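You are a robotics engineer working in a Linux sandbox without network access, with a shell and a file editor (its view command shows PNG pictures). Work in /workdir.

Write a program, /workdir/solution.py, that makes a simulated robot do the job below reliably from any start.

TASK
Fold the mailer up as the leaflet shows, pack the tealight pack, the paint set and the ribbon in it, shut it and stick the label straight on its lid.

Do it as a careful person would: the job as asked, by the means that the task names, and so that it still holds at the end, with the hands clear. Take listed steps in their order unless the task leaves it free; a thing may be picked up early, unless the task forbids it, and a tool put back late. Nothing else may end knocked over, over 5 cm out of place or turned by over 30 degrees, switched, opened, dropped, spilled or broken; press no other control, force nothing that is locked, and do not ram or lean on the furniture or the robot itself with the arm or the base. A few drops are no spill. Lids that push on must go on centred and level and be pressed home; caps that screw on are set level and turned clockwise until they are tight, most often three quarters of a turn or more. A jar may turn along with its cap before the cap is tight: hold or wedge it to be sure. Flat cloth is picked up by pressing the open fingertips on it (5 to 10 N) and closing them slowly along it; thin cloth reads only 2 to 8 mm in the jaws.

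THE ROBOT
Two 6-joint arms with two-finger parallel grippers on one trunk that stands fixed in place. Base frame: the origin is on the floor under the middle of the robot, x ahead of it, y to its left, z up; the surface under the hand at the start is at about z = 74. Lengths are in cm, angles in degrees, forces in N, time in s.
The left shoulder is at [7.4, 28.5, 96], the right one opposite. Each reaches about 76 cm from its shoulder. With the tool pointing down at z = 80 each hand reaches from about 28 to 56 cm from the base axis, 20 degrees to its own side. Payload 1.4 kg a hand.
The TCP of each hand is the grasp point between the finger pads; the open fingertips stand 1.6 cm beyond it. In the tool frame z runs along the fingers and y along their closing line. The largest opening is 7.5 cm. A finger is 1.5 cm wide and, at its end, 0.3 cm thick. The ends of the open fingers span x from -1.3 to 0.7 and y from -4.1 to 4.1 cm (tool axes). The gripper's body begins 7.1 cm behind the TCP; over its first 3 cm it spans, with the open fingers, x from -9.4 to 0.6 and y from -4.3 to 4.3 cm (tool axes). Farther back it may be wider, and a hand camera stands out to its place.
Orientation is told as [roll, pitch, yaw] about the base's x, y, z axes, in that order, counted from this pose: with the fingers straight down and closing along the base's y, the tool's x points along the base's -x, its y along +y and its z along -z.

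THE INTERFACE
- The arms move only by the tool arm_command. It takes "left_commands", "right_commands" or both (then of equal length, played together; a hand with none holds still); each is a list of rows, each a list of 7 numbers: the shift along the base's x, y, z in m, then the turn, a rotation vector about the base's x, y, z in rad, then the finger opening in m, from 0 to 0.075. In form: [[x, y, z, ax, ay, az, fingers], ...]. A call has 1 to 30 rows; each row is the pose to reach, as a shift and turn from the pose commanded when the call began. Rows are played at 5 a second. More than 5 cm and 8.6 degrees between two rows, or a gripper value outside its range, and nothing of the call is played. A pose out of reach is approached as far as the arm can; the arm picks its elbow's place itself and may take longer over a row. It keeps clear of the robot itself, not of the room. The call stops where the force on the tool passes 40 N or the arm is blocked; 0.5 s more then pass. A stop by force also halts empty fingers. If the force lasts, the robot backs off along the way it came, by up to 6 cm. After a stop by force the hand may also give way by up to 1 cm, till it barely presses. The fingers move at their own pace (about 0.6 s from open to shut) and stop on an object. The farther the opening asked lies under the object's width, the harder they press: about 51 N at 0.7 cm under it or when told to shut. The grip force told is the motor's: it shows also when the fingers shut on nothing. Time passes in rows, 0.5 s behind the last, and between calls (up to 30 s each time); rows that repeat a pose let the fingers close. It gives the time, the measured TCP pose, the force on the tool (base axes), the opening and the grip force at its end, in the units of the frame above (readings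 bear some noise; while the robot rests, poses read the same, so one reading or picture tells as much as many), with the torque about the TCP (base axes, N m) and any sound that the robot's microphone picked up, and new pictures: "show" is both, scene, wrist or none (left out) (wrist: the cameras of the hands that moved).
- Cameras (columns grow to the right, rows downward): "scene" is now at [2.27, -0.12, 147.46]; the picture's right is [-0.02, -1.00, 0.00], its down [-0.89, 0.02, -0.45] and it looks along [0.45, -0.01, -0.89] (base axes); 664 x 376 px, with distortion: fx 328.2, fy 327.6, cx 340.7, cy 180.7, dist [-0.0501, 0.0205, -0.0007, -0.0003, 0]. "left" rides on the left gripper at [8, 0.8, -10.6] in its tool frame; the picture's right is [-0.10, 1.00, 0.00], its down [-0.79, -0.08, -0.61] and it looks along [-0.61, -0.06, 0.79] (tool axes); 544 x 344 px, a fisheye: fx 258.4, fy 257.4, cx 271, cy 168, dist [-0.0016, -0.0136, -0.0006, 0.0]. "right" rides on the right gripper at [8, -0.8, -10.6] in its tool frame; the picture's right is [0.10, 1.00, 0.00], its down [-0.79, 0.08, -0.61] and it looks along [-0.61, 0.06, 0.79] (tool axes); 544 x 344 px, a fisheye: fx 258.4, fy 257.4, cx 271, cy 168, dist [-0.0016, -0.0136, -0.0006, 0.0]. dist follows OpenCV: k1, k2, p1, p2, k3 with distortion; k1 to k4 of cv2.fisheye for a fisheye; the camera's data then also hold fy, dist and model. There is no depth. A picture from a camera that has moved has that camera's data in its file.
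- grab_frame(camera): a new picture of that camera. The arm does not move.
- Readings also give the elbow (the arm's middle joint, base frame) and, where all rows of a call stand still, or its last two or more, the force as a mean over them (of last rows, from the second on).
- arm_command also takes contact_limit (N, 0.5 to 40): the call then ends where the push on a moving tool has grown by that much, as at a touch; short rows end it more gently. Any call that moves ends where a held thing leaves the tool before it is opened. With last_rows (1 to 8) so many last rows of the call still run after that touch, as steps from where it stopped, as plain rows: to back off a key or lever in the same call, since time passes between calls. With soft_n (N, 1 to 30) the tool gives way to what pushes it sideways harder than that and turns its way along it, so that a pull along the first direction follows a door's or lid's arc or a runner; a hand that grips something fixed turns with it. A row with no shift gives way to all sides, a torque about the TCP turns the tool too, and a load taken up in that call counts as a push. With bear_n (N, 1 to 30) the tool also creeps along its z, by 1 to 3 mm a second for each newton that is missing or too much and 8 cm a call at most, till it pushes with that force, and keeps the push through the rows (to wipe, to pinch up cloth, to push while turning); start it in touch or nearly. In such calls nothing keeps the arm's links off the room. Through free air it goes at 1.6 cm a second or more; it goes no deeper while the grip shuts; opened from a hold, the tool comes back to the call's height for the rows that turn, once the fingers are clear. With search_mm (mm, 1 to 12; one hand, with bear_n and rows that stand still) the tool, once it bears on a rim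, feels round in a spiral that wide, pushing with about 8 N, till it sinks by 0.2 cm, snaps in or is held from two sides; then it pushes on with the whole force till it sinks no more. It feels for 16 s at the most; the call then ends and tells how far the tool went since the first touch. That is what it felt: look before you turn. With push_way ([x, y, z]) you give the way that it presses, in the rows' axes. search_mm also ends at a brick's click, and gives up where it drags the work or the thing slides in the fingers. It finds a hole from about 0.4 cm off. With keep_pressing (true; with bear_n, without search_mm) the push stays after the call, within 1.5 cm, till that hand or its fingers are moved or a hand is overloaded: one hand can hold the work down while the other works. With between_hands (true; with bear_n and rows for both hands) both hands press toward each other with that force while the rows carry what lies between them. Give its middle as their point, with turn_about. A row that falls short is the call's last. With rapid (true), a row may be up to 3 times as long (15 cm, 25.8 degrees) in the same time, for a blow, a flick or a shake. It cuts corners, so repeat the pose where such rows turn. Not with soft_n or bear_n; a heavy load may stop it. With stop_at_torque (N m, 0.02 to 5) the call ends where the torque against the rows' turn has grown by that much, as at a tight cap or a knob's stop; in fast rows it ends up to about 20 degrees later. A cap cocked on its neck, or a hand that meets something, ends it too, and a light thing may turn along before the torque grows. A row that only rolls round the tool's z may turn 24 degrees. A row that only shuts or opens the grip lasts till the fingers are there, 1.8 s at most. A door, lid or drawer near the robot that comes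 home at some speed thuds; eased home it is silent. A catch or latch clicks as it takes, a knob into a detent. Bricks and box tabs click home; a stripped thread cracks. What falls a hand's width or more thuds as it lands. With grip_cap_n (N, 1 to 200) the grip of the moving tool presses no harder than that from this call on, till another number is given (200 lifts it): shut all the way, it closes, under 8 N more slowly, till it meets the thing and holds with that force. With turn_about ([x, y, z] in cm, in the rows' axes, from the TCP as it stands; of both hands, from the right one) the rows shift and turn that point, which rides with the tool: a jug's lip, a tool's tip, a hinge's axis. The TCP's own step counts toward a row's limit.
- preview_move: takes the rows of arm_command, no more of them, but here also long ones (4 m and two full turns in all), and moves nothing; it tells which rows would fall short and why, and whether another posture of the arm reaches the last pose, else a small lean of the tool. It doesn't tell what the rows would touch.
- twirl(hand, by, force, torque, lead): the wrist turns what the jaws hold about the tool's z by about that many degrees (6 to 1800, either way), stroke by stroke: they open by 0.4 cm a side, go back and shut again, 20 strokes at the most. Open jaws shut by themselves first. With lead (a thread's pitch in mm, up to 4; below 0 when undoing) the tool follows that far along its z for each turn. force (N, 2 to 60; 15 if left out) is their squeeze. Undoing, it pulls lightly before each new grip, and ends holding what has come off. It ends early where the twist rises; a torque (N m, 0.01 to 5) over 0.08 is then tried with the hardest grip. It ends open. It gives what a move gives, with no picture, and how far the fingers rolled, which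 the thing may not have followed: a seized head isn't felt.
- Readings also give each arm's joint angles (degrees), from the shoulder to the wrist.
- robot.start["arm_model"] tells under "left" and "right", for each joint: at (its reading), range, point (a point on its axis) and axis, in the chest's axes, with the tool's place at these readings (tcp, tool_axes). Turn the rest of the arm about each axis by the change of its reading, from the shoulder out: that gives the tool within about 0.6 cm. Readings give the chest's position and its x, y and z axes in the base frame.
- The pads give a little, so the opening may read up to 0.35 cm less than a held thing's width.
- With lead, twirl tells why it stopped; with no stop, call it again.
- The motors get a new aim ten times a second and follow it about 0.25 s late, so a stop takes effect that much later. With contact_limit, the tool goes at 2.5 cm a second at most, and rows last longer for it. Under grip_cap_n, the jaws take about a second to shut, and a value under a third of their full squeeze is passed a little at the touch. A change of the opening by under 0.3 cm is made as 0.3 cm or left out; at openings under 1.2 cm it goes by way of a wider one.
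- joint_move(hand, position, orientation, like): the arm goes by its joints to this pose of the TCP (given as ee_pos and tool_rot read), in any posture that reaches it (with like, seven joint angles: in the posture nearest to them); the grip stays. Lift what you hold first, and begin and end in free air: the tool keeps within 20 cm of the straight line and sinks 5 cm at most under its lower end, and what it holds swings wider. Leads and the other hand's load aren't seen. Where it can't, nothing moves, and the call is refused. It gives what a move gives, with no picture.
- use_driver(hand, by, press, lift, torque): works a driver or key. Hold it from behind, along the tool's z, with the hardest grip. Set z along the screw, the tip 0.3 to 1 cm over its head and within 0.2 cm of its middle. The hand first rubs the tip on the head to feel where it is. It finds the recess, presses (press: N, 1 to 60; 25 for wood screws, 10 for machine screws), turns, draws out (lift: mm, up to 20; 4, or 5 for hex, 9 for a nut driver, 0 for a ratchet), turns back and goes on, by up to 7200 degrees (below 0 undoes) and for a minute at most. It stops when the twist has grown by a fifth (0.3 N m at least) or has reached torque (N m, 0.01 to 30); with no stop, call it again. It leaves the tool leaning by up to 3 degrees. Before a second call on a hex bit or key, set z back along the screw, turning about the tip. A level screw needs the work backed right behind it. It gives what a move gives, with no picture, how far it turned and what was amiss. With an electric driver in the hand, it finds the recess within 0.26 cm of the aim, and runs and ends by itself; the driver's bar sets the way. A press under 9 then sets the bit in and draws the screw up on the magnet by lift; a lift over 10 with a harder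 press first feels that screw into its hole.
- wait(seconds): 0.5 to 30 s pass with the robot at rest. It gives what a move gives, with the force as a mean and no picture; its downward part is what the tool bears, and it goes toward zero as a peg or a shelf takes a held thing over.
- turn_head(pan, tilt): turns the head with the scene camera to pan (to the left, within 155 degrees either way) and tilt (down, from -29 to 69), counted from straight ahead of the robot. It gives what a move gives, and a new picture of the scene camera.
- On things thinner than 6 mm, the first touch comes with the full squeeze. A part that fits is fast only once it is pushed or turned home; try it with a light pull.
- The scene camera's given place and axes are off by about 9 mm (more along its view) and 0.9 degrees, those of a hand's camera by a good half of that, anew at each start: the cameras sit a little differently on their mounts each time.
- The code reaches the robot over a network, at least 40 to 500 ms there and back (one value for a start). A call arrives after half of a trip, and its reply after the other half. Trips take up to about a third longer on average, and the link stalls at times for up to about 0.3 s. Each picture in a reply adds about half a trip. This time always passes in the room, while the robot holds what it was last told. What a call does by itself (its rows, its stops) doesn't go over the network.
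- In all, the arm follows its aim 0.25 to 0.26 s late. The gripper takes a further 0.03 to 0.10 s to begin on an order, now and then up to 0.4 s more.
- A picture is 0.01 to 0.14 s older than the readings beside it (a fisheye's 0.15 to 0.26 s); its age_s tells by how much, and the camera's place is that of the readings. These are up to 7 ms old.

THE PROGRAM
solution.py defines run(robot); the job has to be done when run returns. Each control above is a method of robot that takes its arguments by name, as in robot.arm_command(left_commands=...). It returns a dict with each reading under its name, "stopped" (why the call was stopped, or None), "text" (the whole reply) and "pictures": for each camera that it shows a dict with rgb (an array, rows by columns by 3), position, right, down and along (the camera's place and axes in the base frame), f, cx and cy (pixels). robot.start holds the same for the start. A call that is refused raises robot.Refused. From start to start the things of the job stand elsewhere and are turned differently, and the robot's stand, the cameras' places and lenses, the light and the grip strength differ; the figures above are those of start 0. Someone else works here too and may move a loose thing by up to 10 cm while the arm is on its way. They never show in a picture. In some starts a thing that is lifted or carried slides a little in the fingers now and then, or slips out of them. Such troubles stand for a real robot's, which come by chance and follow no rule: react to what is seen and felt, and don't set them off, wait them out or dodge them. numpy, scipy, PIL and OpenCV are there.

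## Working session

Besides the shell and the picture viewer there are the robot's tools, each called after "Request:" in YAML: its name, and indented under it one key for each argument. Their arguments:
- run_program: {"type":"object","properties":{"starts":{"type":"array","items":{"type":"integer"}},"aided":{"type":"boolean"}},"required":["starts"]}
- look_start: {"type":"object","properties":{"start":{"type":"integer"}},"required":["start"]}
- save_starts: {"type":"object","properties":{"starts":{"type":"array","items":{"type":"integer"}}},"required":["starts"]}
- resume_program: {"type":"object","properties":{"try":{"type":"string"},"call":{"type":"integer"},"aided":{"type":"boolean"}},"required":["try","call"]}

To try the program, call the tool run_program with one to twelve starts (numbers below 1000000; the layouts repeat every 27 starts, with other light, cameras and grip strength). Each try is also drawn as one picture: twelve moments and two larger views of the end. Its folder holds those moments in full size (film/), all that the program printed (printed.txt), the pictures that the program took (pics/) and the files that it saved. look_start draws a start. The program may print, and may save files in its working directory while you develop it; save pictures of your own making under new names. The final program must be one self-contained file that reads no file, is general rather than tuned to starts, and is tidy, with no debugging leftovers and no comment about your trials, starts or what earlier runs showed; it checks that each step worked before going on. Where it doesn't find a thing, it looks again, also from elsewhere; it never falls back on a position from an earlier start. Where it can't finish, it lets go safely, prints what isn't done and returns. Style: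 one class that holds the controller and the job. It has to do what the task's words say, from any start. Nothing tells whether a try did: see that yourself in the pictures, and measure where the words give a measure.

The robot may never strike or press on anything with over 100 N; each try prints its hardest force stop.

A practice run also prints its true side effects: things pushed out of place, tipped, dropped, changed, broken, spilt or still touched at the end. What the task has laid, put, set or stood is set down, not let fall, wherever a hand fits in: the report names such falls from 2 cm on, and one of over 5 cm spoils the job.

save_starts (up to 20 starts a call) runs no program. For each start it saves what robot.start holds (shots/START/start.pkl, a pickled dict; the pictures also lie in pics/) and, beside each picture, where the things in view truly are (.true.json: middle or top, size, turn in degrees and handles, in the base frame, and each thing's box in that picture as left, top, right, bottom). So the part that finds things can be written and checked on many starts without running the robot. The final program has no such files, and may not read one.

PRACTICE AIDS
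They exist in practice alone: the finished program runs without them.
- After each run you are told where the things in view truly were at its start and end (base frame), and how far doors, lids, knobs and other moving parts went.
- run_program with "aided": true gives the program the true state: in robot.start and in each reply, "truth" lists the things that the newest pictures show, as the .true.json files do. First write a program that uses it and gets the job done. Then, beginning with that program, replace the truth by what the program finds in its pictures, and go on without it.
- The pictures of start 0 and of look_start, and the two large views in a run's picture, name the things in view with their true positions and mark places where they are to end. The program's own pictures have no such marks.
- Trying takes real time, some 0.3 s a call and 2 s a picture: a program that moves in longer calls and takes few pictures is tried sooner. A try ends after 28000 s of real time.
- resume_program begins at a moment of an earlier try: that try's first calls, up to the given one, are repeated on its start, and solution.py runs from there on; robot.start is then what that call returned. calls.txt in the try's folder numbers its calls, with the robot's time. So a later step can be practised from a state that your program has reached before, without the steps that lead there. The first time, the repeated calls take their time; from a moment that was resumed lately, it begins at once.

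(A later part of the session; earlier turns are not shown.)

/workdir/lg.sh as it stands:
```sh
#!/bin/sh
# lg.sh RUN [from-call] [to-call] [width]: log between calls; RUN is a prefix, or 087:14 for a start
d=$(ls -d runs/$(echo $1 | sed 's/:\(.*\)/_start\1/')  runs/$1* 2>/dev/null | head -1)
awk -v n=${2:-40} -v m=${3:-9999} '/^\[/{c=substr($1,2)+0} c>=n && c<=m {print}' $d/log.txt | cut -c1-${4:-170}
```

Request:
run_program:
  starts: [67,78,70,76,64,68,56,63,80,73]
  aided: true

```text
start 67: the program ran to its end; ended at 1223 s after 933 calls; force stops 0; side effects: none; picture: runs/110_start67/film.png
truly, at the start (base frame, cm): mailer middle [46.1, -4.3, 74.1], turned -62.0 degrees; tealight pack middle [59.0, -33.1, 75.9], turned -121.0 degrees; mailer inside top [46.4, -4.1, 74.3], turned -62.0 degrees; paint set middle [66.4, -38.2, 75.9], turned -128.0 degrees; label middle [54.5, 36.0, 81.5], turned -90.0 degrees; mailer left front ear middle [32.8, 2.2, 74.1], turned to -0.0 degrees (shut 90.0, open 0.0); mailer left wall top middle [38.3, 10.2, 74.1], turned to 0.0 degrees (shut 90.0, open 0.0); mailer left inner wall middle [36.6, 13.3, 74.1], turned to 0.0 degrees (shut 90.0, open 0.0); mailer left outer wall middle [39.9, 7.2, 74.1], turned to -0.0 degrees (shut 90.0, open 0.0); mailer right front ear middle [44.1, -19.0, 74.1], turned to -0.0 degrees (shut 90.0, open 0.0); mailer front wall middle [38.3, -8.4, 74.1], turned to 0.0 degrees (shut 90.0, open 0.0); mailer left back ear middle [48.0, 10.4, 74.1], turned to 0.0 degrees (shut 90.0, open 0.0); mailer right outer wall middle [52.2, -15.7, 74.1], turned to -0.0 degrees (shut 90.0, open 0.0); mailer right wall top middle [53.9, -18.8, 74.1], turned to 0.0 degrees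 (shut 90.0, open 0.0); mailer right inner wall middle [55.5, -21.8, 74.1], turned to 0.0 degrees (shut 90.0, open 0.0); mailer back wall middle [53.8, -0.1, 74.1], turned to -0.0 degrees (shut 90.0, open 0.0)
truly, at the end (base frame, cm): mailer middle [39.7, -0.1, 74.1], turned -91.0 degrees; tealight pack middle [40.1, 4.4, 75.3], turned -179.0 degrees; mailer inside top [40.1, -0.1, 74.3], turned -91.0 degrees; paint set middle [39.5, -6.1, 75.3], turned 177.0 degrees; ribbon middle [73.8, -43.3, 75.8], turned -125.0 degrees; label middle [54.5, 36.0, 81.5], turned -90.0 degrees; label feeder middle [59.5, 36.0, 77.7], turned -90.0 degrees; mailer right lid wing middle [46.5, -11.2, 85.8], turned to -2.4 degrees (shut 90.0, open 0.0); mailer left lid wing middle [46.7, 10.8, 85.8], turned to 1.3 degrees (shut 90.0, open 0.0); mailer left wall top middle [39.8, 9.4, 80.4], turned to 90.9 degrees (shut 90.0, open 0.0); mailer right wall top middle [39.5, -9.6, 80.5], turned to 89.9 degrees (shut 90.0, open 0.0); mailer left front ear middle [36.6, 9.4, 77.2], turned to 89.5 degrees (shut 90.0, open 0.0); mailer right front ear middle [36.3, -9.6, 77.2], turned to 89.7 degrees (shut 90.0, open 0.0); mailer left outer wall middle [39.8, 9.7, 77.3], turned to 89.6 degrees (shut 90.0, open 0.0); mailer right outer wall middle [39.5, -10.0, 77.3], turned to 89.6 degrees (shut 90.0, open 0.0); mailer left inner wall middle [39.8, 9.0, 77.3], turned to 88.4 degrees (shut 90.0, open 0.0)
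truly, parts that move: mailer left front ear turns from 90 (shut) to 0 (open) degrees: -0 at the start, -0.5 to 172 on the way, 89.5 at the end; mailer left wall top turns from 90 (shut) to 0 (open) degrees: 0 at the start, 0 to 98.7 on the way, 90.9 at the end; mailer left inner wall turns from 90 (shut) to 0 (open) degrees: 0 at the start, 0 to 107.1 on the way, 88.4 at the end; mailer left outer wall turns from 90 (shut) to 0 (open) degrees: -0 at the start, -0 to 90.4 on the way, 89.6 at the end; mailer right front ear turns from 90 (shut) to 0 (open) degrees: -0 at the start, -0 to 170.6 on the way, 89.7 at the end; mailer front wall turns from 90 (shut) to 0 (open) degrees: 0 at the start, 0 to 116.6 on the way, 89.3 at the end; mailer left back ear turns from 90 (shut) to 0 (open) degrees: 0 at the start, -42.2 to 172 on the way, 89.5 at the end; mailer right outer wall turns from 90 (shut) to 0 (open) degrees: -0 at the start, -0.1 to 90.4 on the way, 89.6 at the end
Trying to pack the three things: the ribbon didn't get into the mailer.
Trying to pack the three things: the ribbon didn't get into the mailer.
Trying to pack the three things: the ribbon didn't get into the mailer.

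start 78: the program ran to its end; ended at 325 s after 235 calls; force stops 0; side effects: none; picture: runs/110_start78/film.png
truly, at the start (base frame, cm): mailer middle [36.1, 16.5, 74.1], turned -82.0 degrees; tealight pack middle [39.1, -14.9, 75.9], turned -171.0 degrees; mailer inside top [36.5, 16.6, 74.3], turned -82.0 degrees; paint set middle [40.1, -23.8, 75.9], turned -178.0 degrees; ribbon middle [41.1, -32.7, 75.8], turned -174.0 degrees; label middle [44.5, 46.0, 81.5], turned -90.0 degrees; mailer front wall middle [27.4, 15.3, 74.1], turned to 0.0 degrees (shut 90.0, open 0.0); mailer right inner wall middle [38.9, -3.2, 74.1], turned to 0.0 degrees (shut 90.0, open 0.0); mailer left outer wall middle [34.3, 29.4, 74.1], turned to -0.0 degrees (shut 90.0, open 0.0); mailer right wall top middle [38.5, 0.2, 74.1], turned to 0.0 degrees (shut 90.0, open 0.0); mailer left front ear middle [25.8, 27.2, 74.1], turned to -0.0 degrees (shut 90.0, open 0.0); mailer back wall middle [44.8, 17.8, 74.1], turned to -0.0 degrees (shut 90.0, open 0.0); mailer right front ear middle [29.2, 3.4, 74.1], turned to -0.0 degrees (shut 90.0, open 0.0); mailer left wall top middle [33.8, 32.8, 74.1], turned to 0.0 degrees (shut 90.0, open 0.0); mailer left back ear middle [43.0, 29.6, 74.1], turned to 0.0 degrees (shut 90.0, open 0.0); mailer right outer wall middle [38.0, 3.6, 74.1], turned to -0.0 degrees (shut 90.0, open 0.0)
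truly, at the end (base frame, cm): mailer middle [37.1, 16.8, 74.2], turned -117.0 degrees; tealight pack middle [39.1, -14.9, 75.9], turned -171.0 degrees; mailer inside top [37.5, 16.6, 74.3], turned -117.0 degrees; paint set middle [40.1, -23.8, 75.9], turned -178.0 degrees; ribbon middle [41.1, -32.7, 75.8], turned -174.0 degrees; label middle [44.5, 46.0, 81.5], turned -90.0 degrees; mailer left front ear middle [35.9, 30.8, 76.6], turned to -0.5 degrees (shut 90.0, open 0.0); mailer left lid wing middle [48.0, 23.7, 85.9], turned to 1.3 degrees (shut 90.0, open 0.0); label feeder middle [49.5, 46.0, 77.7], turned -90.0 degrees; mailer left inner wall middle [46.0, 34.6, 74.3], turned to 1.1 degrees (shut 90.0, open 0.0); mailer left wall top middle [44.5, 31.5, 74.2], turned to 1.0 degrees (shut 90.0, open 0.0); mailer left outer wall middle [42.9, 28.4, 74.1], turned to -0.0 degrees (shut 90.0, open 0.0); mailer front wall middle [30.5, 20.1, 76.7], turned to 55.7 degrees (shut 90.0, open 0.0); project board middle [40.1, -23.8, 74.4], turned -174.0 degrees; mailer tuck flap middle [43.9, 13.4, 94.1], turned to -1.4 degrees (shut 90.0, open 0.0); mailer left back ear middle [48.2, 24.6, 77.1], turned to -12.0 degrees (shut 90.0, open 0.0)
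truly, parts that move: mailer front wall turns from 90 (shut) to 0 (open) degrees: 0 at the start, 0 to 116.4 on the way, 55.7 at the end; mailer right inner wall turns from 90 (shut) to 0 (open) degrees: 0 at the start, 0 to 0 on the way, 0 at the end; mailer left outer wall turns from 90 (shut) to 0 (open) degrees: -0 at the start, -0 to 2.6 on the way, -0 at the end; mailer right wall top turns from 90 (shut) to 0 (open) degrees: 0 at the start, 0 to 0 on the way, 0 at the end; mailer left front ear turns from 90 (shut) to 0 (open) degrees: -0 at the start, -0.5 to -0 on the way, -0.5 at the end; mailer back wall turns from 90 (shut) to 0 (open) degrees: -0 at the start, -0.3 to 147.3 on the way, 92.3 at the end; mailer right front ear turns from 90 (shut) to 0 (open) degrees: -0 at the start, -0 to 172 on the way, 95.6 at the end; mailer left wall top turns from 90 (shut) to 0 (open) degrees: 0 at the start, 0 to 12.8 on the way, 1 at the end
Trying to raise the back wall: a move was cut short: stopped in row 4 (right hand): the arm was blocked; the commanded pose is now the measured one.
Trying to raise the back wall: the left hand can't reach [31. 26. 87.].
Trying to raise the back wall: the left hand can't reach [31. 26. 87.].

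start 70: the program ran to its end; ended at 422 s after 359 calls; force stops 0; side effects: none; picture: runs/110_start70/film.png
truly, at the start (base frame, cm): mailer middle [33.9, -1.7, 74.1], turned -78.0 degrees; tealight pack middle [29.7, -47.9, 75.9], turned -9.0 degrees; mailer inside top [34.3, -1.7, 74.3], turned -78.0 degrees; paint set middle [31.5, -39.1, 75.9], turned -16.0 degrees; ribbon middle [33.3, -30.3, 75.8], turned -12.0 degrees; label middle [39.2, 37.9, 81.5], turned -86.0 degrees; mailer front wall middle [25.3, -3.5, 74.1], turned to 0.0 degrees (shut 90.0, open 0.0); mailer left front ear middle [23.0, 8.3, 74.1], turned to -0.0 degrees (shut 90.0, open 0.0); mailer left outer wall middle [31.3, 11.0, 74.1], turned to -0.0 degrees (shut 90.0, open 0.0); mailer left wall top middle [30.6, 14.4, 74.1], turned to 0.0 degrees (shut 90.0, open 0.0); mailer back wall middle [42.6, 0.1, 74.1], turned to -0.0 degrees (shut 90.0, open 0.0); mailer left inner wall middle [29.9, 17.8, 74.1], turned to 0.0 degrees (shut 90.0, open 0.0); mailer left back ear middle [40.0, 11.8, 74.1], turned to 0.0 degrees (shut 90.0, open 0.0); mailer right front ear middle [27.9, -15.2, 74.1], turned to -0.0 degrees (shut 90.0, open 0.0); mailer right outer wall middle [36.6, -14.5, 74.1], turned to -0.0 degrees (shut 90.0, open 0.0); project board middle [31.5, -39.1, 74.4], turned -12.0 degrees
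truly, at the end (base frame, cm): mailer middle [38.4, -2.5, 74.2], turned -74.0 degrees; tealight pack middle [29.7, -47.9, 75.9], turned -9.0 degrees; mailer inside top [38.8, -2.4, 74.3], turned -74.0 degrees; paint set middle [31.5, -39.1, 75.9], turned -16.0 degrees; ribbon middle [33.3, -30.3, 75.8], turned -12.0 degrees; label middle [39.2, 37.9, 81.5], turned -86.0 degrees; project board middle [31.5, -39.1, 74.4], turned -12.0 degrees; label feeder middle [44.2, 38.2, 77.7], turned -86.0 degrees; mailer right inner wall middle [43.9, -21.7, 74.2], turned to 0.1 degrees (shut 90.0, open 0.0); mailer left inner wall middle [32.9, 16.6, 74.2], turned to -0.0 degrees (shut 90.0, open 0.0); mailer right front ear middle [33.5, -16.4, 75.1], turned to 0.0 degrees (shut 90.0, open 0.0); mailer right wall top middle [42.9, -18.4, 74.2], turned to 0.1 degrees (shut 90.0, open 0.0); yellow t-shirt middle [56.7, -57.9, 77.4], its own corners (two of the hem, then the upper outer ends) [[66.4, -54.7, 74.3], [57.1, -54.4, 74.1], [49.8, -50.7, 74.4], [60.1, -67.4, 74.1]], the middle of its top edge [47.2, -62.0, 75.1], 23% lying open; mailer left wall top middle [33.9, 13.3, 74.2], turned to -0.0 degrees (shut 90.0, open 0.0); mailer right outer wall middle [42.0, -15.0, 74.2], turned to 0.0 degrees (shut 90.0, open 0.0); mailer left outer wall middle [34.8, 10.0, 74.2], turned to 0.1 degrees (shut 90.0, open 0.0)
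truly, parts that move: mailer front wall turns from 90 (shut) to 0 (open) degrees: 0 at the start, 0 to 52 on the way, 19.7 at the end; mailer left front ear turns from 90 (shut) to 0 (open) degrees: -0 at the start, -0 to -0 on the way, 0 at the end; mailer left outer wall turns from 90 (shut) to 0 (open) degrees: -0 at the start, -0 to 0.3 on the way, 0.1 at the end; mailer left wall top turns from 90 (shut) to 0 (open) degrees: 0 at the start, 0 to 0 on the way, -0 at the end; mailer back wall turns from 90 (shut) to 0 (open) degrees: -0 at the start, -1.7 to -0 on the way, -0.4 at the end; mailer left inner wall turns from 90 (shut) to 0 (open) degrees: 0 at the start, 0 to 0 on the way, -0 at the end; mailer left back ear turns from 90 (shut) to 0 (open) degrees: 0 at the start, 0 to 0 on the way, 0 at the end; mailer right front ear turns from 90 (shut) to 0 (open) degrees: -0 at the start, -0 to -0 on the way, 0 at the end
Trying to raise the front wall: the front wall's edge can't be lifted.
Trying to raise the front wall: the front wall's edge can't be lifted.
Trying to raise the front wall: the front wall's edge can't be lifted.

start 76: the program ran to its end; ended at 784 s after 700 calls; force stops 0; side effects: none; picture: runs/110_start76/film.png
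truly, at the start (base frame, cm): mailer middle [35.7, -5.8, 74.1], turned -96.0 degrees; tealight pack middle [65.2, -32.5, 75.9], turned 87.0 degrees; mailer inside top [36.1, -5.8, 74.3], turned -96.0 degrees; paint set middle [56.2, -31.5, 75.9], turned 80.0 degrees; ribbon middle [47.3, -30.5, 75.8], turned 84.0 degrees; label middle [44.5, 36.0, 81.5], turned -90.0 degrees; mailer left front ear middle [28.2, 7.0, 74.1], turned to -0.0 degrees (shut 90.0, open 0.0); mailer front wall middle [27.0, -4.9, 74.1], turned to 0.0 degrees (shut 90.0, open 0.0); mailer left outer wall middle [37.0, 7.2, 74.1], turned to -0.0 degrees (shut 90.0, open 0.0); mailer left wall top middle [37.3, 10.7, 74.1], turned to 0.0 degrees (shut 90.0, open 0.0); mailer left inner wall middle [37.6, 14.1, 74.1], turned to 0.0 degrees (shut 90.0, open 0.0); mailer right wall top middle [34.1, -22.2, 74.1], turned to 0.0 degrees (shut 90.0, open 0.0); mailer right inner wall middle [33.8, -25.6, 74.1], turned to 0.0 degrees (shut 90.0, open 0.0); mailer right outer wall middle [34.5, -18.7, 74.1], turned to -0.0 degrees (shut 90.0, open 0.0); mailer left back ear middle [45.5, 5.3, 74.1], turned to 0.0 degrees (shut 90.0, open 0.0); mailer right front ear middle [25.9, -16.9, 74.1], turned to -0.0 degrees (shut 90.0, open 0.0)
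truly, at the end (base frame, cm): 
truly, parts that move: mailer left front ear turns from 90 (shut) to 0 (open) degrees: -0 at the start, -0.4 to 169.3 on the way, 89.5 at the end; mailer front wall turns from 90 (shut) to 0 (open) degrees: 0 at the start, 0 to 115.9 on the way, 89.3 at the end; mailer left outer wall turns from 90 (shut) to 0 (open) degrees: -0 at the start, -0 to 90.4 on the way, 89.6 at the end; mailer left wall top turns from 90 (shut) to 0 (open) degrees: 0 at the start, 0 to 98.1 on the way, 90.2 at the end; mailer left inner wall turns from 90 (shut) to 0 (open) degrees: 0 at the start, 0 to 109.7 on the way, 89.2 at the end; mailer right wall top turns from 90 (shut) to 0 (open) degrees: 0 at the start, -0.3 to 91.2 on the way, 89.7 at the end; mailer right inner wall turns from 90 (shut) to 0 (open) degrees: 0 at the start, -0.1 to 111.3 on the way, 89.7 at the end; mailer right outer wall turns from 90 (shut) to 0 (open) degrees: -0 at the start, -2.7 to 90.4 on the way, 89.6 at the end
Trying to pack the three things: the tealight pack was not found.
Trying to pack the three things: the tealight pack was not found.
Trying to pack the three things: the tealight pack was not found.

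start 64: the program ran to its end; ended at 1194 s after 897 calls; force stops 0; side effects: none; picture: runs/110_start64/film.png
truly, at the start (base frame, cm): mailer middle [34.2, -3.4, 74.1], turned -89.0 degrees; tealight pack middle [47.0, -41.6, 75.9], turned 89.0 degrees; mailer inside top [34.6, -3.4, 74.3], turned -89.0 degrees; paint set middle [38.0, -40.9, 75.9], turned 82.0 degrees; ribbon middle [29.0, -40.2, 75.8], turned 86.0 degrees; label middle [39.3, 32.1, 81.5], turned -88.0 degrees; mailer front wall middle [25.4, -3.6, 74.1], turned to 0.0 degrees (shut 90.0, open 0.0); mailer right inner wall middle [34.7, -23.3, 74.1], turned to 0.0 degrees (shut 90.0, open 0.0); mailer left front ear middle [25.2, 8.4, 74.1], turned to -0.0 degrees (shut 90.0, open 0.0); mailer left outer wall middle [33.9, 9.6, 74.1], turned to -0.0 degrees (shut 90.0, open 0.0); mailer right wall top middle [34.6, -19.9, 74.1], turned to 0.0 degrees (shut 90.0, open 0.0); project board middle [38.0, -40.9, 74.4], turned 86.0 degrees; mailer left wall top middle [33.8, 13.1, 74.1], turned to 0.0 degrees (shut 90.0, open 0.0); mailer right outer wall middle [34.5, -16.4, 74.1], turned to -0.0 degrees (shut 90.0, open 0.0); mailer back wall middle [43.0, -3.2, 74.1], turned to -0.0 degrees (shut 90.0, open 0.0); mailer right front ear middle [25.8, -15.6, 74.1], turned to -0.0 degrees (shut 90.0, open 0.0)
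truly, at the end (base frame, cm): mailer middle [38.2, -7.0, 74.1], turned -92.0 degrees; label middle [38.2, -7.0, 80.4], turned -90.0 degrees; project board middle [38.0, -40.9, 74.4], turned 86.0 degrees; label feeder middle [44.1, 32.4, 77.7], turned -90.0 degrees; mailer right wall top middle [37.9, -16.5, 80.5], turned to 89.0 degrees (shut 90.0, open 0.0); mailer right outer wall middle [37.9, -16.9, 77.3], turned to 89.6 degrees (shut 90.0, open 0.0); mailer right inner wall middle [37.9, -16.1, 77.4], turned to 90.4 degrees (shut 90.0, open 0.0); mailer right lid wing middle [38.0, -15.6, 77.9], turned to 92.8 degrees (shut 90.0, open 0.0); yellow t-shirt middle [56.7, -62.9, 77.4], its own corners (two of the hem, then the upper outer ends) [[66.4, -59.7, 74.3], [57.1, -59.4, 74.1], [49.8, -55.7, 74.4], [60.1, -72.5, 74.1]], the middle of its top edge [47.2, -67.0, 75.1], 23% lying open; mailer lid middle [38.3, -7.0, 80.2], turned to 91.3 degrees (shut 90.0, open 0.0); mailer front wall middle [32.5, -6.8, 77.3], turned to 89.3 degrees (shut 90.0, open 0.0); mailer left wall top middle [38.5, 2.5, 80.4], turned to 91.2 degrees (shut 90.0, open 0.0); mailer left outer wall middle [38.5, 2.8, 77.3], turned to 89.6 degrees (shut 90.0, open 0.0)
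truly, parts that move: mailer front wall turns from 90 (shut) to 0 (open) degrees: 0 at the start, 0 to 117.5 on the way, 89.3 at the end; mailer right inner wall turns from 90 (shut) to 0 (open) degrees: 0 at the start, 0 to 111 on the way, 90.4 at the end; mailer left front ear turns from 90 (shut) to 0 (open) degrees: -0 at the start, -0.4 to 171.5 on the way, 89.5 at the end; mailer left outer wall turns from 90 (shut) to 0 (open) degrees: -0 at the start, -0 to 90.2 on the way, 89.6 at the end; mailer right wall top turns from 90 (shut) to 0 (open) degrees: 0 at the start, 0 to 97.6 on the way, 89 at the end; mailer left wall top turns from 90 (shut) to 0 (open) degrees: 0 at the start, 0 to 97.9 on the way, 91.2 at the end; mailer right outer wall turns from 90 (shut) to 0 (open) degrees: -0 at the start, -1.2 to 90.4 on the way, 89.6 at the end; mailer back wall turns from 90 (shut) to 0 (open) degrees: -0 at the start, -1.8 to 162.5 on the way, 91 at the end

start 68: the program ran to its end; ended at 499 s after 445 calls; force stops 0; side effects: none; picture: runs/110_start68/film.png
truly, at the start (base frame, cm): mailer middle [32.1, 11.3, 74.1], turned -100.0 degrees; tealight pack middle [30.1, -22.8, 75.9], turned -103.0 degrees; mailer inside top [32.5, 11.2, 74.3], turned -100.0 degrees; paint set middle [38.7, -25.2, 75.9], turned -110.0 degrees; ribbon middle [47.4, -27.7, 75.8], turned -106.0 degrees; label middle [39.5, 46.0, 81.5], turned -90.0 degrees; mailer front wall middle [23.5, 12.8, 74.1], turned to 0.0 degrees (shut 90.0, open 0.0); mailer right front ear middle [21.6, 0.9, 74.1], turned to -0.0 degrees (shut 90.0, open 0.0); mailer right outer wall middle [30.0, -1.5, 74.1], turned to -0.0 degrees (shut 90.0, open 0.0); mailer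 right wall top middle [29.4, -5.0, 74.1], turned to 0.0 degrees (shut 90.0, open 0.0); mailer left front ear middle [25.6, 24.6, 74.1], turned to -0.0 degrees (shut 90.0, open 0.0); mailer back wall middle [40.8, 9.8, 74.1], turned to -0.0 degrees (shut 90.0, open 0.0); mailer left outer wall middle [34.3, 24.1, 74.1], turned to -0.0 degrees (shut 90.0, open 0.0); mailer right back ear middle [38.7, -2.0, 74.1], turned to 0.0 degrees (shut 90.0, open 0.0); mailer right inner wall middle [28.8, -8.3, 74.1], turned to 0.0 degrees (shut 90.0, open 0.0); mailer left wall top middle [34.9, 27.5, 74.1], turned to 0.0 degrees (shut 90.0, open 0.0)
truly, at the end (base frame, cm): mailer middle [38.2, 8.3, 74.1], turned -91.0 degrees; tealight pack middle [30.1, -22.8, 75.9], turned -103.0 degrees; mailer inside top [38.6, 8.3, 74.3], turned -91.0 degrees; paint set middle [38.7, -25.2, 75.9], turned -110.0 degrees; ribbon middle [47.4, -27.7, 75.8], turned -106.0 degrees; label middle [39.5, 46.0, 81.5], turned -90.0 degrees; label feeder middle [44.5, 46.0, 77.7], turned -90.0 degrees; mailer left inner wall middle [38.5, 28.2, 74.3], turned to 1.2 degrees (shut 90.0, open 0.0); project board middle [38.7, -25.2, 74.4], turned -106.0 degrees; mailer left front ear middle [31.3, 20.4, 76.8], turned to -0.5 degrees (shut 90.0, open 0.0); mailer left wall top middle [38.4, 24.8, 74.2], turned to 1.2 degrees (shut 90.0, open 0.0); mailer left lid wing middle [45.9, 19.2, 85.8], turned to 1.3 degrees (shut 90.0, open 0.0); mailer left outer wall middle [38.4, 21.3, 74.2], turned to 0.3 degrees (shut 90.0, open 0.0); yellow t-shirt middle [56.7, -47.9, 77.4], its own corners (two of the hem, then the upper outer ends) [[66.4, -44.7, 74.3], [57.1, -44.4, 74.1], [49.8, -40.7, 74.4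], [60.1, -57.4, 74.1]], the middle of its top edge [47.2, -52.0, 75.1], 23% lying open; mailer left back ear middle [45.7, 19.7, 77.1], turned to -37.7 degrees (shut 90.0, open 0.0); mailer tuck flap middle [48.0, 8.2, 93.7], turned to 1.4 degrees (shut 90.0, open 0.0)
truly, parts that move: mailer front wall turns from 90 (shut) to 0 (open) degrees: 0 at the start, 0 to 118.1 on the way, 61.3 at the end; mailer right front ear turns from 90 (shut) to 0 (open) degrees: -0 at the start, -0 to 169.8 on the way, 86.4 at the end; mailer right outer wall turns from 90 (shut) to 0 (open) degrees: -0 at the start, -0 to 90.1 on the way, 50.3 at the end; mailer right wall top turns from 90 (shut) to 0 (open) degrees: 0 at the start, 0 to 97.8 on the way, 47.7 at the end; mailer left front ear turns from 90 (shut) to 0 (open) degrees: -0 at the start, -0.5 to -0 on the way, -0.5 at the end; mailer back wall turns from 90 (shut) to 0 (open) degrees: -0 at the start, -1.3 to 161.6 on the way, 87.4 at the end; mailer left outer wall turns from 90 (shut) to 0 (open) degrees: -0 at the start, -0 to 2.6 on the way, 0.3 at the end; mailer right back ear turns from 90 (shut) to 0 (open) degrees: 0 at the start, -74.4 to 161.7 on the way, 88.4 at the end
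Trying to roll the right side wall over: the right wall's tabs didn't click home.
Trying to roll the right side wall over: the mailer doesn't look as it should.
Trying to roll the right side wall over: the mailer doesn't look as it should.

start 56: the program ran to its end; ended at 807 s after 813 calls; force stops 0; side effects: none; picture: runs/110_start56/film.png
truly, at the start (base frame, cm): mailer middle [42.1, -15.1, 74.1], turned -64.0 degrees; tealight pack middle [37.3, -41.8, 75.9], turned -108.0 degrees; mailer inside top [42.4, -14.9, 74.3], turned -64.0 degrees; paint set middle [45.7, -44.9, 75.9], turned -115.0 degrees; ribbon middle [54.1, -48.1, 75.8], turned -111.0 degrees; label middle [49.5, 26.0, 81.5], turned -90.0 degrees; mailer left inner wall middle [33.3, 2.8, 74.1], turned to 0.0 degrees (shut 90.0, open 0.0); mailer left wall top middle [34.8, -0.3, 74.1], turned to 0.0 degrees (shut 90.0, open 0.0); mailer left front ear middle [29.0, -8.1, 74.1], turned to -0.0 degrees (shut 90.0, open 0.0); mailer left outer wall middle [36.4, -3.4, 74.1], turned to -0.0 degrees (shut 90.0, open 0.0); mailer left back ear middle [44.6, -0.5, 74.1], turned to 0.0 degrees (shut 90.0, open 0.0); mailer front wall middle [34.2, -19.0, 74.1], turned to 0.0 degrees (shut 90.0, open 0.0); mailer back wall middle [50.0, -11.2, 74.1], turned to -0.0 degrees (shut 90.0, open 0.0); mailer left lid wing middle [52.9, 2.5, 74.1], turned to 0.0 degrees (shut 90.0, open 0.0); mailer lid middle [57.8, -7.4, 74.1], turned to -0.0 degrees (shut 90.0, open 0.0); mailer right front ear middle [39.6, -29.7, 74.1], turned to -0.0 degrees (shut 90.0, open 0.0)
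truly, at the end (base frame, cm): mailer middle [38.7, -6.7, 74.1], turned -93.0 degrees; label middle [39.1, -6.6, 80.4], turned -96.0 degrees; project board middle [45.7, -44.9, 74.4], turned -111.0 degrees; mailer right wall top middle [38.3, -16.2, 80.5], turned to 89.0 degrees (shut 90.0, open 0.0); mailer right outer wall middle [38.2, -16.5, 77.3], turned to 89.6 degrees (shut 90.0, open 0.0); mailer right inner wall middle [38.3, -15.8, 77.4], turned to 90.3 degrees (shut 90.0, open 0.0); mailer right lid wing middle [38.4, -15.3, 77.9], turned to 91.3 degrees (shut 90.0, open 0.0); label feeder middle [54.5, 26.0, 77.7], turned -90.0 degrees; mailer lid middle [38.7, -6.7, 80.2], turned to 91.2 degrees (shut 90.0, open 0.0); mailer front wall middle [33.0, -6.4, 77.3], turned to 89.2 degrees (shut 90.0, open 0.0); mailer back wall middle [44.3, -7.0, 77.3], turned to 91.2 degrees (shut 90.0, open 0.0); mailer left wall top middle [39.2, 2.8, 80.4], turned to 91.1 degrees (shut 90.0, open 0.0); mailer left outer wall middle [39.2, 3.1, 77.3], turned to 89.6 degrees (shut 90.0, open 0.0); mailer left inner wall middle [39.2, 2.4, 77.3], turned to 88.3 degrees (shut 90.0, open 0.0); mailer left lid wing middle [39.2, 1.9, 77.9], turned to 92.4 degrees (shut 90.0, open 0.0)
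truly, parts that move: mailer left inner wall turns from 90 (shut) to 0 (open) degrees: 0 at the start, 0 to 109.8 on the way, 88.3 at the end; mailer left wall top turns from 90 (shut) to 0 (open) degrees: 0 at the start, 0 to 98.1 on the way, 91.1 at the end; mailer left front ear turns from 90 (shut) to 0 (open) degrees: -0 at the start, -0.5 to 172 on the way, 89.5 at the end; mailer left outer wall turns from 90 (shut) to 0 (open) degrees: -0 at the start, -0 to 90.3 on the way, 89.6 at the end; mailer left back ear turns from 90 (shut) to 0 (open) degrees: 0 at the start, -38.1 to 171.8 on the way, 89.5 at the end; mailer front wall turns from 90 (shut) to 0 (open) degrees: 0 at the start, 0 to 117.2 on the way, 89.2 at the end; mailer back wall turns from 90 (shut) to 0 (open) degrees: -0 at the start, -0.2 to 161.8 on the way, 91.2 at the end; mailer left lid wing turns from 90 (shut) to 0 (open) degrees: 0 at the start, -5.6 to 172 on the way, 92.4 at the end

start 63: the program ran to its end; ended at 920 s after 825 calls; force stops 1, the hardest at 40 N; side effects: none; picture: runs/110_start63/film.png
truly, at the start (base frame, cm): mailer middle [40.0, 1.7, 74.1], turned -66.0 degrees; tealight pack middle [63.8, -29.8, 75.9], turned 107.0 degrees; mailer inside top [40.3, 1.8, 74.3], turned -66.0 degrees; paint set middle [55.1, -32.1, 75.9], turned 100.0 degrees; ribbon middle [46.4, -34.3, 75.8], turned 104.0 degrees; label middle [49.5, 41.0, 81.5], turned -90.0 degrees; mailer left outer wall middle [34.7, 13.6, 74.1], turned to -0.0 degrees (shut 90.0, open 0.0); mailer left front ear middle [27.2, 9.2, 74.1], turned to -0.0 degrees (shut 90.0, open 0.0); mailer left wall top middle [33.3, 16.8, 74.1], turned to 0.0 degrees (shut 90.0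, open 0.0); mailer left inner wall middle [31.9, 19.9, 74.1], turned to 0.0 degrees (shut 90.0, open 0.0); mailer front wall middle [31.9, -1.9, 74.1], turned to 0.0 degrees (shut 90.0, open 0.0); mailer left back ear middle [43.1, 16.1, 74.1], turned to 0.0 degrees (shut 90.0, open 0.0); mailer back wall middle [48.0, 5.2, 74.1], turned to -0.0 degrees (shut 90.0, open 0.0); mailer left lid wing middle [51.5, 18.8, 74.1], turned to 0.0 degrees (shut 90.0, open 0.0); mailer right front ear middle [36.8, -12.8, 74.1], turned to -0.0 degrees (shut 90.0, open 0.0); mailer lid middle [55.9, 8.7, 74.1], turned to -0.0 degrees (shut 90.0, open 0.0)
truly, at the end (base frame, cm): label middle [39.7, -1.6, 80.4], turned -94.0 degrees; label feeder middle [54.5, 41.0, 77.7], turned -90.0 degrees; project board middle [55.1, -32.1, 74.4], turned 104.0 degrees; mailer right wall top middle [39.2, -10.9, 80.5], turned to 89.3 degrees (shut 90.0, open 0.0); mailer right outer wall middle [39.2, -11.3, 77.3], turned to 89.6 degrees (shut 90.0, open 0.0); mailer right inner wall middle [39.2, -10.5, 77.4], turned to 90.1 degrees (shut 90.0, open 0.0); mailer right lid wing middle [39.3, -10.0, 77.9], turned to 93.4 degrees (shut 90.0, open 0.0); mailer left wall top middle [39.5, 8.1, 80.4], turned to 92.7 degrees (shut 90.0, open 0.0); mailer left outer wall middle [39.5, 8.4, 77.3], turned to 89.6 degrees (shut 90.0, open 0.0); mailer left inner wall middle [39.5, 7.7, 77.3], turned to 86.6 degrees (shut 90.0, open 0.0); yellow t-shirt middle [66.7, -52.9, 77.4], its own corners (two of the hem, then the upper outer ends) [[76.4, -49.7, 74.3], [67.1, -49.4, 74.1], [59.8, -45.7, 74.4], [70.1, -62.5, 74.1]], the middle of its top edge [57.2, -57.0, 75.1], 23% lying open; mailer lid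 middle [39.4, -1.4, 80.2], turned to 91.2 degrees (shut 90.0, open 0.0)
truly, parts that move: mailer left outer wall turns from 90 (shut) to 0 (open) degrees: -0 at the start, -0 to 90.4 on the way, 89.6 at the end; mailer left front ear turns from 90 (shut) to 0 (open) degrees: -0 at the start, -0.7 to 167.2 on the way, 89.5 at the end; mailer left wall top turns from 90 (shut) to 0 (open) degrees: 0 at the start, 0 to 98.8 on the way, 92.7 at the end; mailer left inner wall turns from 90 (shut) to 0 (open) degrees: 0 at the start, 0 to 105 on the way, 86.6 at the end; mailer front wall turns from 90 (shut) to 0 (open) degrees: 0 at the start, 0 to 117.9 on the way, 89.2 at the end; mailer left back ear turns from 90 (shut) to 0 (open) degrees: 0 at the start, -39.8 to 172 on the way, 89.5 at the end; mailer back wall turns from 90 (shut) to 0 (open) degrees: -0 at the start, -0.2 to 161.9 on the way, 91.2 at the end; mailer left lid wing turns from 90 (shut) to 0 (open) degrees: 0 at the start, 0 to 172 on the way, 93.1 at the end

start 80: the program ran to its end; ended at 828 s after 855 calls; force stops 0; side effects: none; picture: runs/110_start80/film.png
truly, at the start (base frame, cm): mailer middle [45.2, -8.2, 74.1], turned -67.0 degrees; tealight pack middle [49.0, -57.4, 75.9], turned 6.0 degrees; mailer inside top [45.6, -8.0, 74.3], turned -67.0 degrees; paint set middle [48.6, -48.4, 75.9], turned -1.0 degrees; ribbon middle [48.2, -39.4, 75.8], turned 3.0 degrees; label middle [54.5, 26.0, 81.5], turned -90.0 degrees; mailer right front ear middle [41.9, -22.6, 74.1], turned to -0.0 degrees (shut 90.0, open 0.0); mailer front wall middle [37.1, -11.6, 74.1], turned to 0.0 degrees (shut 90.0, open 0.0); mailer left inner wall middle [37.5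, 10.2, 74.1], turned to 0.0 degrees (shut 90.0, open 0.0); mailer right outer wall middle [50.2, -20.2, 74.1], turned to -0.0 degrees (shut 90.0, open 0.0); label feeder middle [59.5, 26.0, 77.7], turned -90.0 degrees; mailer right wall top middle [51.6, -23.4, 74.1], turned to 0.0 degrees (shut 90.0, open 0.0); mailer right inner wall middle [52.9, -26.5, 74.1], turned to 0.0 degrees (shut 90.0, open 0.0); mailer left wall top middle [38.8, 7.0, 74.1], turned to 0.0 degrees (shut 90.0, open 0.0); mailer left front ear middle [32.6, -0.5, 74.1], turned to -0.0 degrees (shut 90.0, open 0.0); project board middle [48.6, -48.4, 74.4], turned 3.0 degrees
truly, at the end (base frame, cm): mailer middle [26.4, 2.2, 3.8], turned -38.0 degrees; tealight pack middle [26.5, 4.2, 5.0], turned 54.0 degrees; mailer inside top [26.7, 2.5, 3.9], turned -38.0 degrees; paint set middle [32.2, -2.5, 3.1], turned 56.0 degrees; ribbon middle [27.8, -1.7, 4.6], turned 51.0 degrees; label middle [54.5, 26.0, 81.5], turned -90.0 degrees; project board middle [48.6, -48.4, 74.4], turned 3.0 degrees; label feeder middle [59.5, 26.0, 77.7], turned -90.0 degrees
truly, parts that move: mailer right front ear turns from 90 (shut) to 0 (open) degrees: -0 at the start, -0 to 170.5 on the way, 89.5 at the end; mailer front wall turns from 90 (shut) to 0 (open) degrees: 0 at the start, 0 to 116.7 on the way, 90.1 at the end; mailer left inner wall turns from 90 (shut) to 0 (open) degrees: 0 at the start, 0 to 108.5 on the way, 85.4 at the end; mailer right outer wall turns from 90 (shut) to 0 (open) degrees: -0 at the start, -0 to 90.4 on the way, 89.6 at the end; mailer right wall top turns from 90 (shut) to 0 (open) degrees: 0 at the start, 0 to 97.6 on the way, 88.5 at the end; mailer right inner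 wall turns from 90 (shut) to 0 (open) degrees: 0 at the start, 0 to 111.5 on the way, 90.9 at the end; mailer left wall top turns from 90 (shut) to 0 (open) degrees: 0 at the start, 0 to 97.9 on the way, 94.9 at the end; mailer left front ear turns from 90 (shut) to 0 (open) degrees: -0 at the start, -0.4 to 172 on the way, 89.5 at the end
Trying to shut the lid: a move was cut short: stopped in row 4 (left hand): the arm was blocked; the commanded pose is now the measured one.
Trying to shut the lid: a move was cut short: stopped in row 5 (left hand): the arm was blocked; the commanded pose is now the measured one.
Trying to shut the lid: the mailer doesn't look as it should.

start 73: the program ran to its end; ended at 786 s after 667 calls; force stops 0; side effects: none; picture: runs/110_start73/film.png
truly, at the start (base frame, cm): mailer middle [32.4, -11.7, 74.1], turned -71.0 degrees; tealight pack middle [30.7, -48.8, 75.9], turned -56.0 degrees; mailer inside top [32.8, -11.6, 74.3], turned -71.0 degrees; paint set middle [38.4, -44.1, 75.9], turned -63.0 degrees; ribbon middle [46.1, -39.4, 75.8], turned -59.0 degrees; label middle [39.2, 31.0, 81.5], turned -88.0 degrees; mailer left outer wall middle [28.1, 0.5, 74.1], turned to -0.0 degrees (shut 90.0, open 0.0); project board middle [38.4, -44.1, 74.4], turned -59.0 degrees; mailer left wall top middle [26.9, 3.8, 74.1], turned to 0.0 degrees (shut 90.0, open 0.0); mailer left front ear middle [20.2, -3.3, 74.1], turned to -0.0 degrees (shut 90.0, open 0.0); mailer left inner wall middle [25.8, 7.0, 74.1], turned to 0.0 degrees (shut 90.0, open 0.0); mailer left back ear middle [36.6, 2.4, 74.1], turned to 0.0 degrees (shut 90.0, open 0.0); mailer right inner wall middle [39.0, -30.5, 74.1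], turned to 0.0 degrees (shut 90.0, open 0.0); mailer front wall middle [24.1, -14.7, 74.1], turned to 0.0 degrees (shut 90.0, open 0.0); mailer right wall top middle [37.9, -27.3, 74.1], turned to 0.0 degrees (shut 90.0, open 0.0); mailer right front ear middle [28.2, -25.9, 74.1], turned to -0.0 degrees (shut 90.0, open 0.0)
truly, at the end (base frame, cm): mailer middle [39.2, -5.9, 74.1], turned -90.0 degrees; tealight pack middle [30.7, -48.8, 75.9], turned -56.0 degrees; mailer inside top [39.6, -5.9, 74.3], turned -90.0 degrees; paint set middle [38.4, -44.1, 75.9], turned -63.0 degrees; ribbon middle [46.1, -39.4, 75.8], turned -59.0 degrees; label middle [39.2, 31.0, 81.5], turned -88.0 degrees; project board middle [38.4, -44.1, 74.4], turned -59.0 degrees; label feeder middle [44.2, 31.2, 77.7], turned -88.0 degrees; mailer right lid wing middle [46.3, -16.9, 85.8], turned to -3.5 degrees (shut 90.0, open 0.0); mailer right wall top middle [39.3, -15.4, 80.5], turned to 89.6 degrees (shut 90.0, open 0.0); mailer right front ear middle [36.1, -15.4, 77.2], turned to 89.5 degrees (shut 90.0, open 0.0); mailer right outer wall middle [39.3, -15.7, 77.3], turned to 89.6 degrees (shut 90.0, open 0.0); mailer right inner wall middle [39.3, -15.0, 77.4], turned to 89.8 degrees (shut 90.0, open 0.0); mailer right back ear middle [42.4, -15.4, 77.1], turned to 89.5 degrees (shut 90.0, open 0.0); yellow t-shirt middle [56.7, -62.9, 77.4], its own corners (two of the hem, then the upper outer ends) [[66.4, -59.7, 74.3], [57.1, -59.4, 74.1], [49.8, -55.7, 74.4], [60.1, -72.5, 74.1]], the middle of its top edge [47.2, -67.0, 75.1], 23% lying open; mailer tuck flap middle [48.0, -5.8, 93.9], turned to 1.3 degrees (shut 90.0, open 0.0)
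truly, parts that move: mailer left outer wall turns from 90 (shut) to 0 (open) degrees: -0 at the start, -0 to 90.4 on the way, 89.6 at the end; mailer left wall top turns from 90 (shut) to 0 (open) degrees: 0 at the start, 0 to 97.7 on the way, 90.1 at the end; mailer left front ear turns from 90 (shut) to 0 (open) degrees: -0 at the start, -0.3 to 172 on the way, 89.5 at the end; mailer left inner wall turns from 90 (shut) to 0 (open) degrees: 0 at the start, 0 to 111.2 on the way, 89.2 at the end; mailer left back ear turns from 90 (shut) to 0 (open) degrees: 0 at the start, -41.7 to 170.4 on the way, 89.5 at the end; mailer right inner wall turns from 90 (shut) to 0 (open) degrees: 0 at the start, 0 to 111.2 on the way, 89.8 at the end; mailer front wall turns from 90 (shut) to 0 (open) degrees: 0 at the start, 0 to 116 on the way, 89.4 at the end; mailer right wall top turns from 90 (shut) to 0 (open) degrees: 0 at the start, 0 to 97.7 on the way, 89.6 at the end
Trying to pack the three things: the tealight pack was not found.
Trying to pack the three things: the tealight pack was not found.
Trying to pack the three things: the tealight pack was not found.
```

```bash
cd /workdir; cat > f.sh <<'E'
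#!/bin/sh
# f.sh RUN:START step [lines] [width]: the log of a step, without the letting go
./lg.sh $1 0 99999 ${4:-150} | sed -n "/^== $2 /,\$p" | grep -v 'let_go:\|choose_place\|    place' | sed "s/'\(work\|move\|play\|run\|add_rows\|leg\|<lambda>\|<genexpr>\):[0-9]*',\? \?//g" | head -${3:-40}
E
chmod +x f.sh; ./f.sh 110:80 shut 32 190; grep -h 'filling' runs/110_start{80,64,56,63}/log.txt | awk 'NR%4==0' | cut -c1-170
```

```text
== shut call 696 t=696 cpu=26 [39.8  -6.75 -3.45] rfe=90 ri=91 rt=88 ro=90 F=90 li=88 lt=92 rbe=90 lbe=90 lw=73 lo=90 B=89 L=5 lfe=90 T=81 rw=93
[698] lid_angle:631   | d[-0.1,0.2,0] L[-4.7,27.8,17.1]F[2,-1,0]g0.0/42
    fit 2 moved [-0.    0.   -0.04] err [ 0.1  -0.17 -0.27] {} 274 19
    lid_angle -5
[702] shut_lid:1522  L=0 | d[-0.1,0.2,0] L[4.7,13.2,19.8]F[-1,-1,-1]g6.5/0
    fit 2 moved [-0.04  0.03  0.14] err [ 0.06 -0.14 -0.13] {} 259 22
[705] shut_lid:1523  T=120 L=9 | d[-0.1,0.0,0] L[3.3,0.0,15.4]F[0,1,2]g3.4/0
[707] shut_lid:1527  T=128 L=20 | d[-0.2,0.1,1] L[1.1,-0.2,13.9]F[2,-1,4]g3.4/1
[709] shut_lid:1527   | d[-0.2,0.1,1] L[1.1,-0.2,13.8]F[3,0,3]g3.4/2
[711] shut_lid:1527   | d[-0.2,0.1,1] L[1.0,-0.2,13.8]F[2,0,5]g3.4/2
[713] shut_lid:1527   | d[-0.2,0.1,1] L[1.0,-0.1,13.7]F[1,0,5]g3.4/1
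[715] shut_lid:1527  T=139 | d[-0.3,0.2,1] L[0.9,-0.3,12.9]F[2,0,4]g3.4/3
[717] shut_lid:1527   | d[-0.3,0.2,1] L[0.8,-0.3,12.9]F[3,0,6]g3.4/3
[719] shut_lid:1527   | d[-0.3,0.2,1] L[0.7,-0.2,12.6]F[2,-1,7]g3.4/3
[721] shut_lid:1527  L=22 lt=94 li=86 | d[-0.3,0.2,1] L[0.6,-0.2,12.4]F[3,-2,8]g3.4/4
[725] shut_lid:1527  T=150 | d[-2.7,0.7,6] L[-1.0,0.8,10.3]F[3,-1,8]g3.4/4 stopped in row 2 (left hand): the arm was blocked (hand on something outside); the command
[727] shut_lid:1527  T=148 | d[-3.3,0.8,6] L[-1.1,0.7,10.2]F[2,1,5]g3.4/2
[729] shut_lid:1527  T=158 | d[-4.3,0.3,-0] L[-1.0,-0.1,10.3]F[1,1,9]g3.4/5
[731] shut_lid:1527   | d[-4.3,0.3,-0] L[-1.0,-0.1,10.2]F[2,0,10]g3.5/5
[733] shut_lid:1527   | d[-4.3,0.3,-0] L[-1.0,-0.1,10.1]F[1,2,12]g3.5/6
[735] shut_lid:1527   | d[-4.3,0.3,-0] L[-1.1,-0.0,9.9]F[0,3,15]g3.5/6
[737] shut_lid:1527   | d[-4.3,0.3,-0] L[-1.2,0.0,9.9]F[1,1,18]g3.5/7
[739] shut_lid:1527  T=164 | d[-4.4,0.3,-1] tilt2 L[-0.4,-0.2,10.9]F[3,2,11]g3.9/17
[741] shut_lid:1527   | d[-4.4,0.3,-1] tilt2 L[-0.4,-0.2,10.8]F[3,1,16]g3.9/17
[743] shut_lid:1527  T=166 lw=71 | d[-4.4,0.3,-1] L[-0.4,-0.1,10.5]F[4,3,17]g3.9/16
[747] shut_lid:1527  T=168 lw=73 | d[-3.6,-0.2,-3] tilt3 L[0.8,-0.5,11.6]F[0,0,3]g3.8/9 stopped in row 2 (left hand): the arm was blocked; the commanded pose is now the measured  stopped in 
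TROUBLE ['shut_lid:1527', 'drive:415', ] RuntimeError('a move was cut short: stopped in row 4 (left hand): the arm was blocked; the commanded 
    relocated [39.76 -6.71 -3.35] {}
[767] lid_angle:631   | d[-3.3,7.3,-4] L[-4.4,27.9,17.2]F[2,1,0]g0.0/44
    fit none
    fit 12 moved [-3.73  7.14 -5.4 ] err [-0.47 -0.2  -1.48] {} 172 12
    lid_angle -5
    filling 66.0045 [('tealight pack', [0.1, 4.8, 1.3], 1.0, 0), ('paint set', [-0.4, -5.4, 1.3], -2.0, 0), ('ribbon', [8.2, -32.8, 1.8], 3.0, 0)]
    filling 33.3624 [('tealight pack', [-0.0, 4.6, 1.3], -178.0, 0), ('paint set', [-1.8, -34.6, 1.9], 82.0, 0), ('ribbon', [-10.8, -33.9, 1.8], 86.0, 0)]
    filling 81.454956 [('tealight pack', [0.1, 4.8, 1.3], -179.0, 0), ('paint set', [-0.2, -6.2, 1.3], 179.0, 0), ('ribbon', [-0.1, -1.0, 1.2], 149.0, 0)]
    filling 66.79497 [('tealight pack', [0.4, 4.4, 1.3], 0.0, 0), ('paint set', [0.0, -5.8, 1.3], 179.0, 0), ('ribbon', [13.8, -41.6, 1.8], -111.0, 0)]
    filling 36.060215 [('tealight pack', [-0.0, 4.5, 1.3], -178.0, 0), ('paint set', [14.7, -31.3, 1.9], 100.0, 0), ('ribbon', [6.0, -33.5, 1.8], 104.0, 0)]
    filling 83.62996 [('tealight pack', [0.0, 4.5, 1.3], -179.0, 0), ('paint set', [0.2, -6.0, 1.3], 180.0, 0), ('ribbon', [0.4, -0.8, 1.2], 111.0, 0)]
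```

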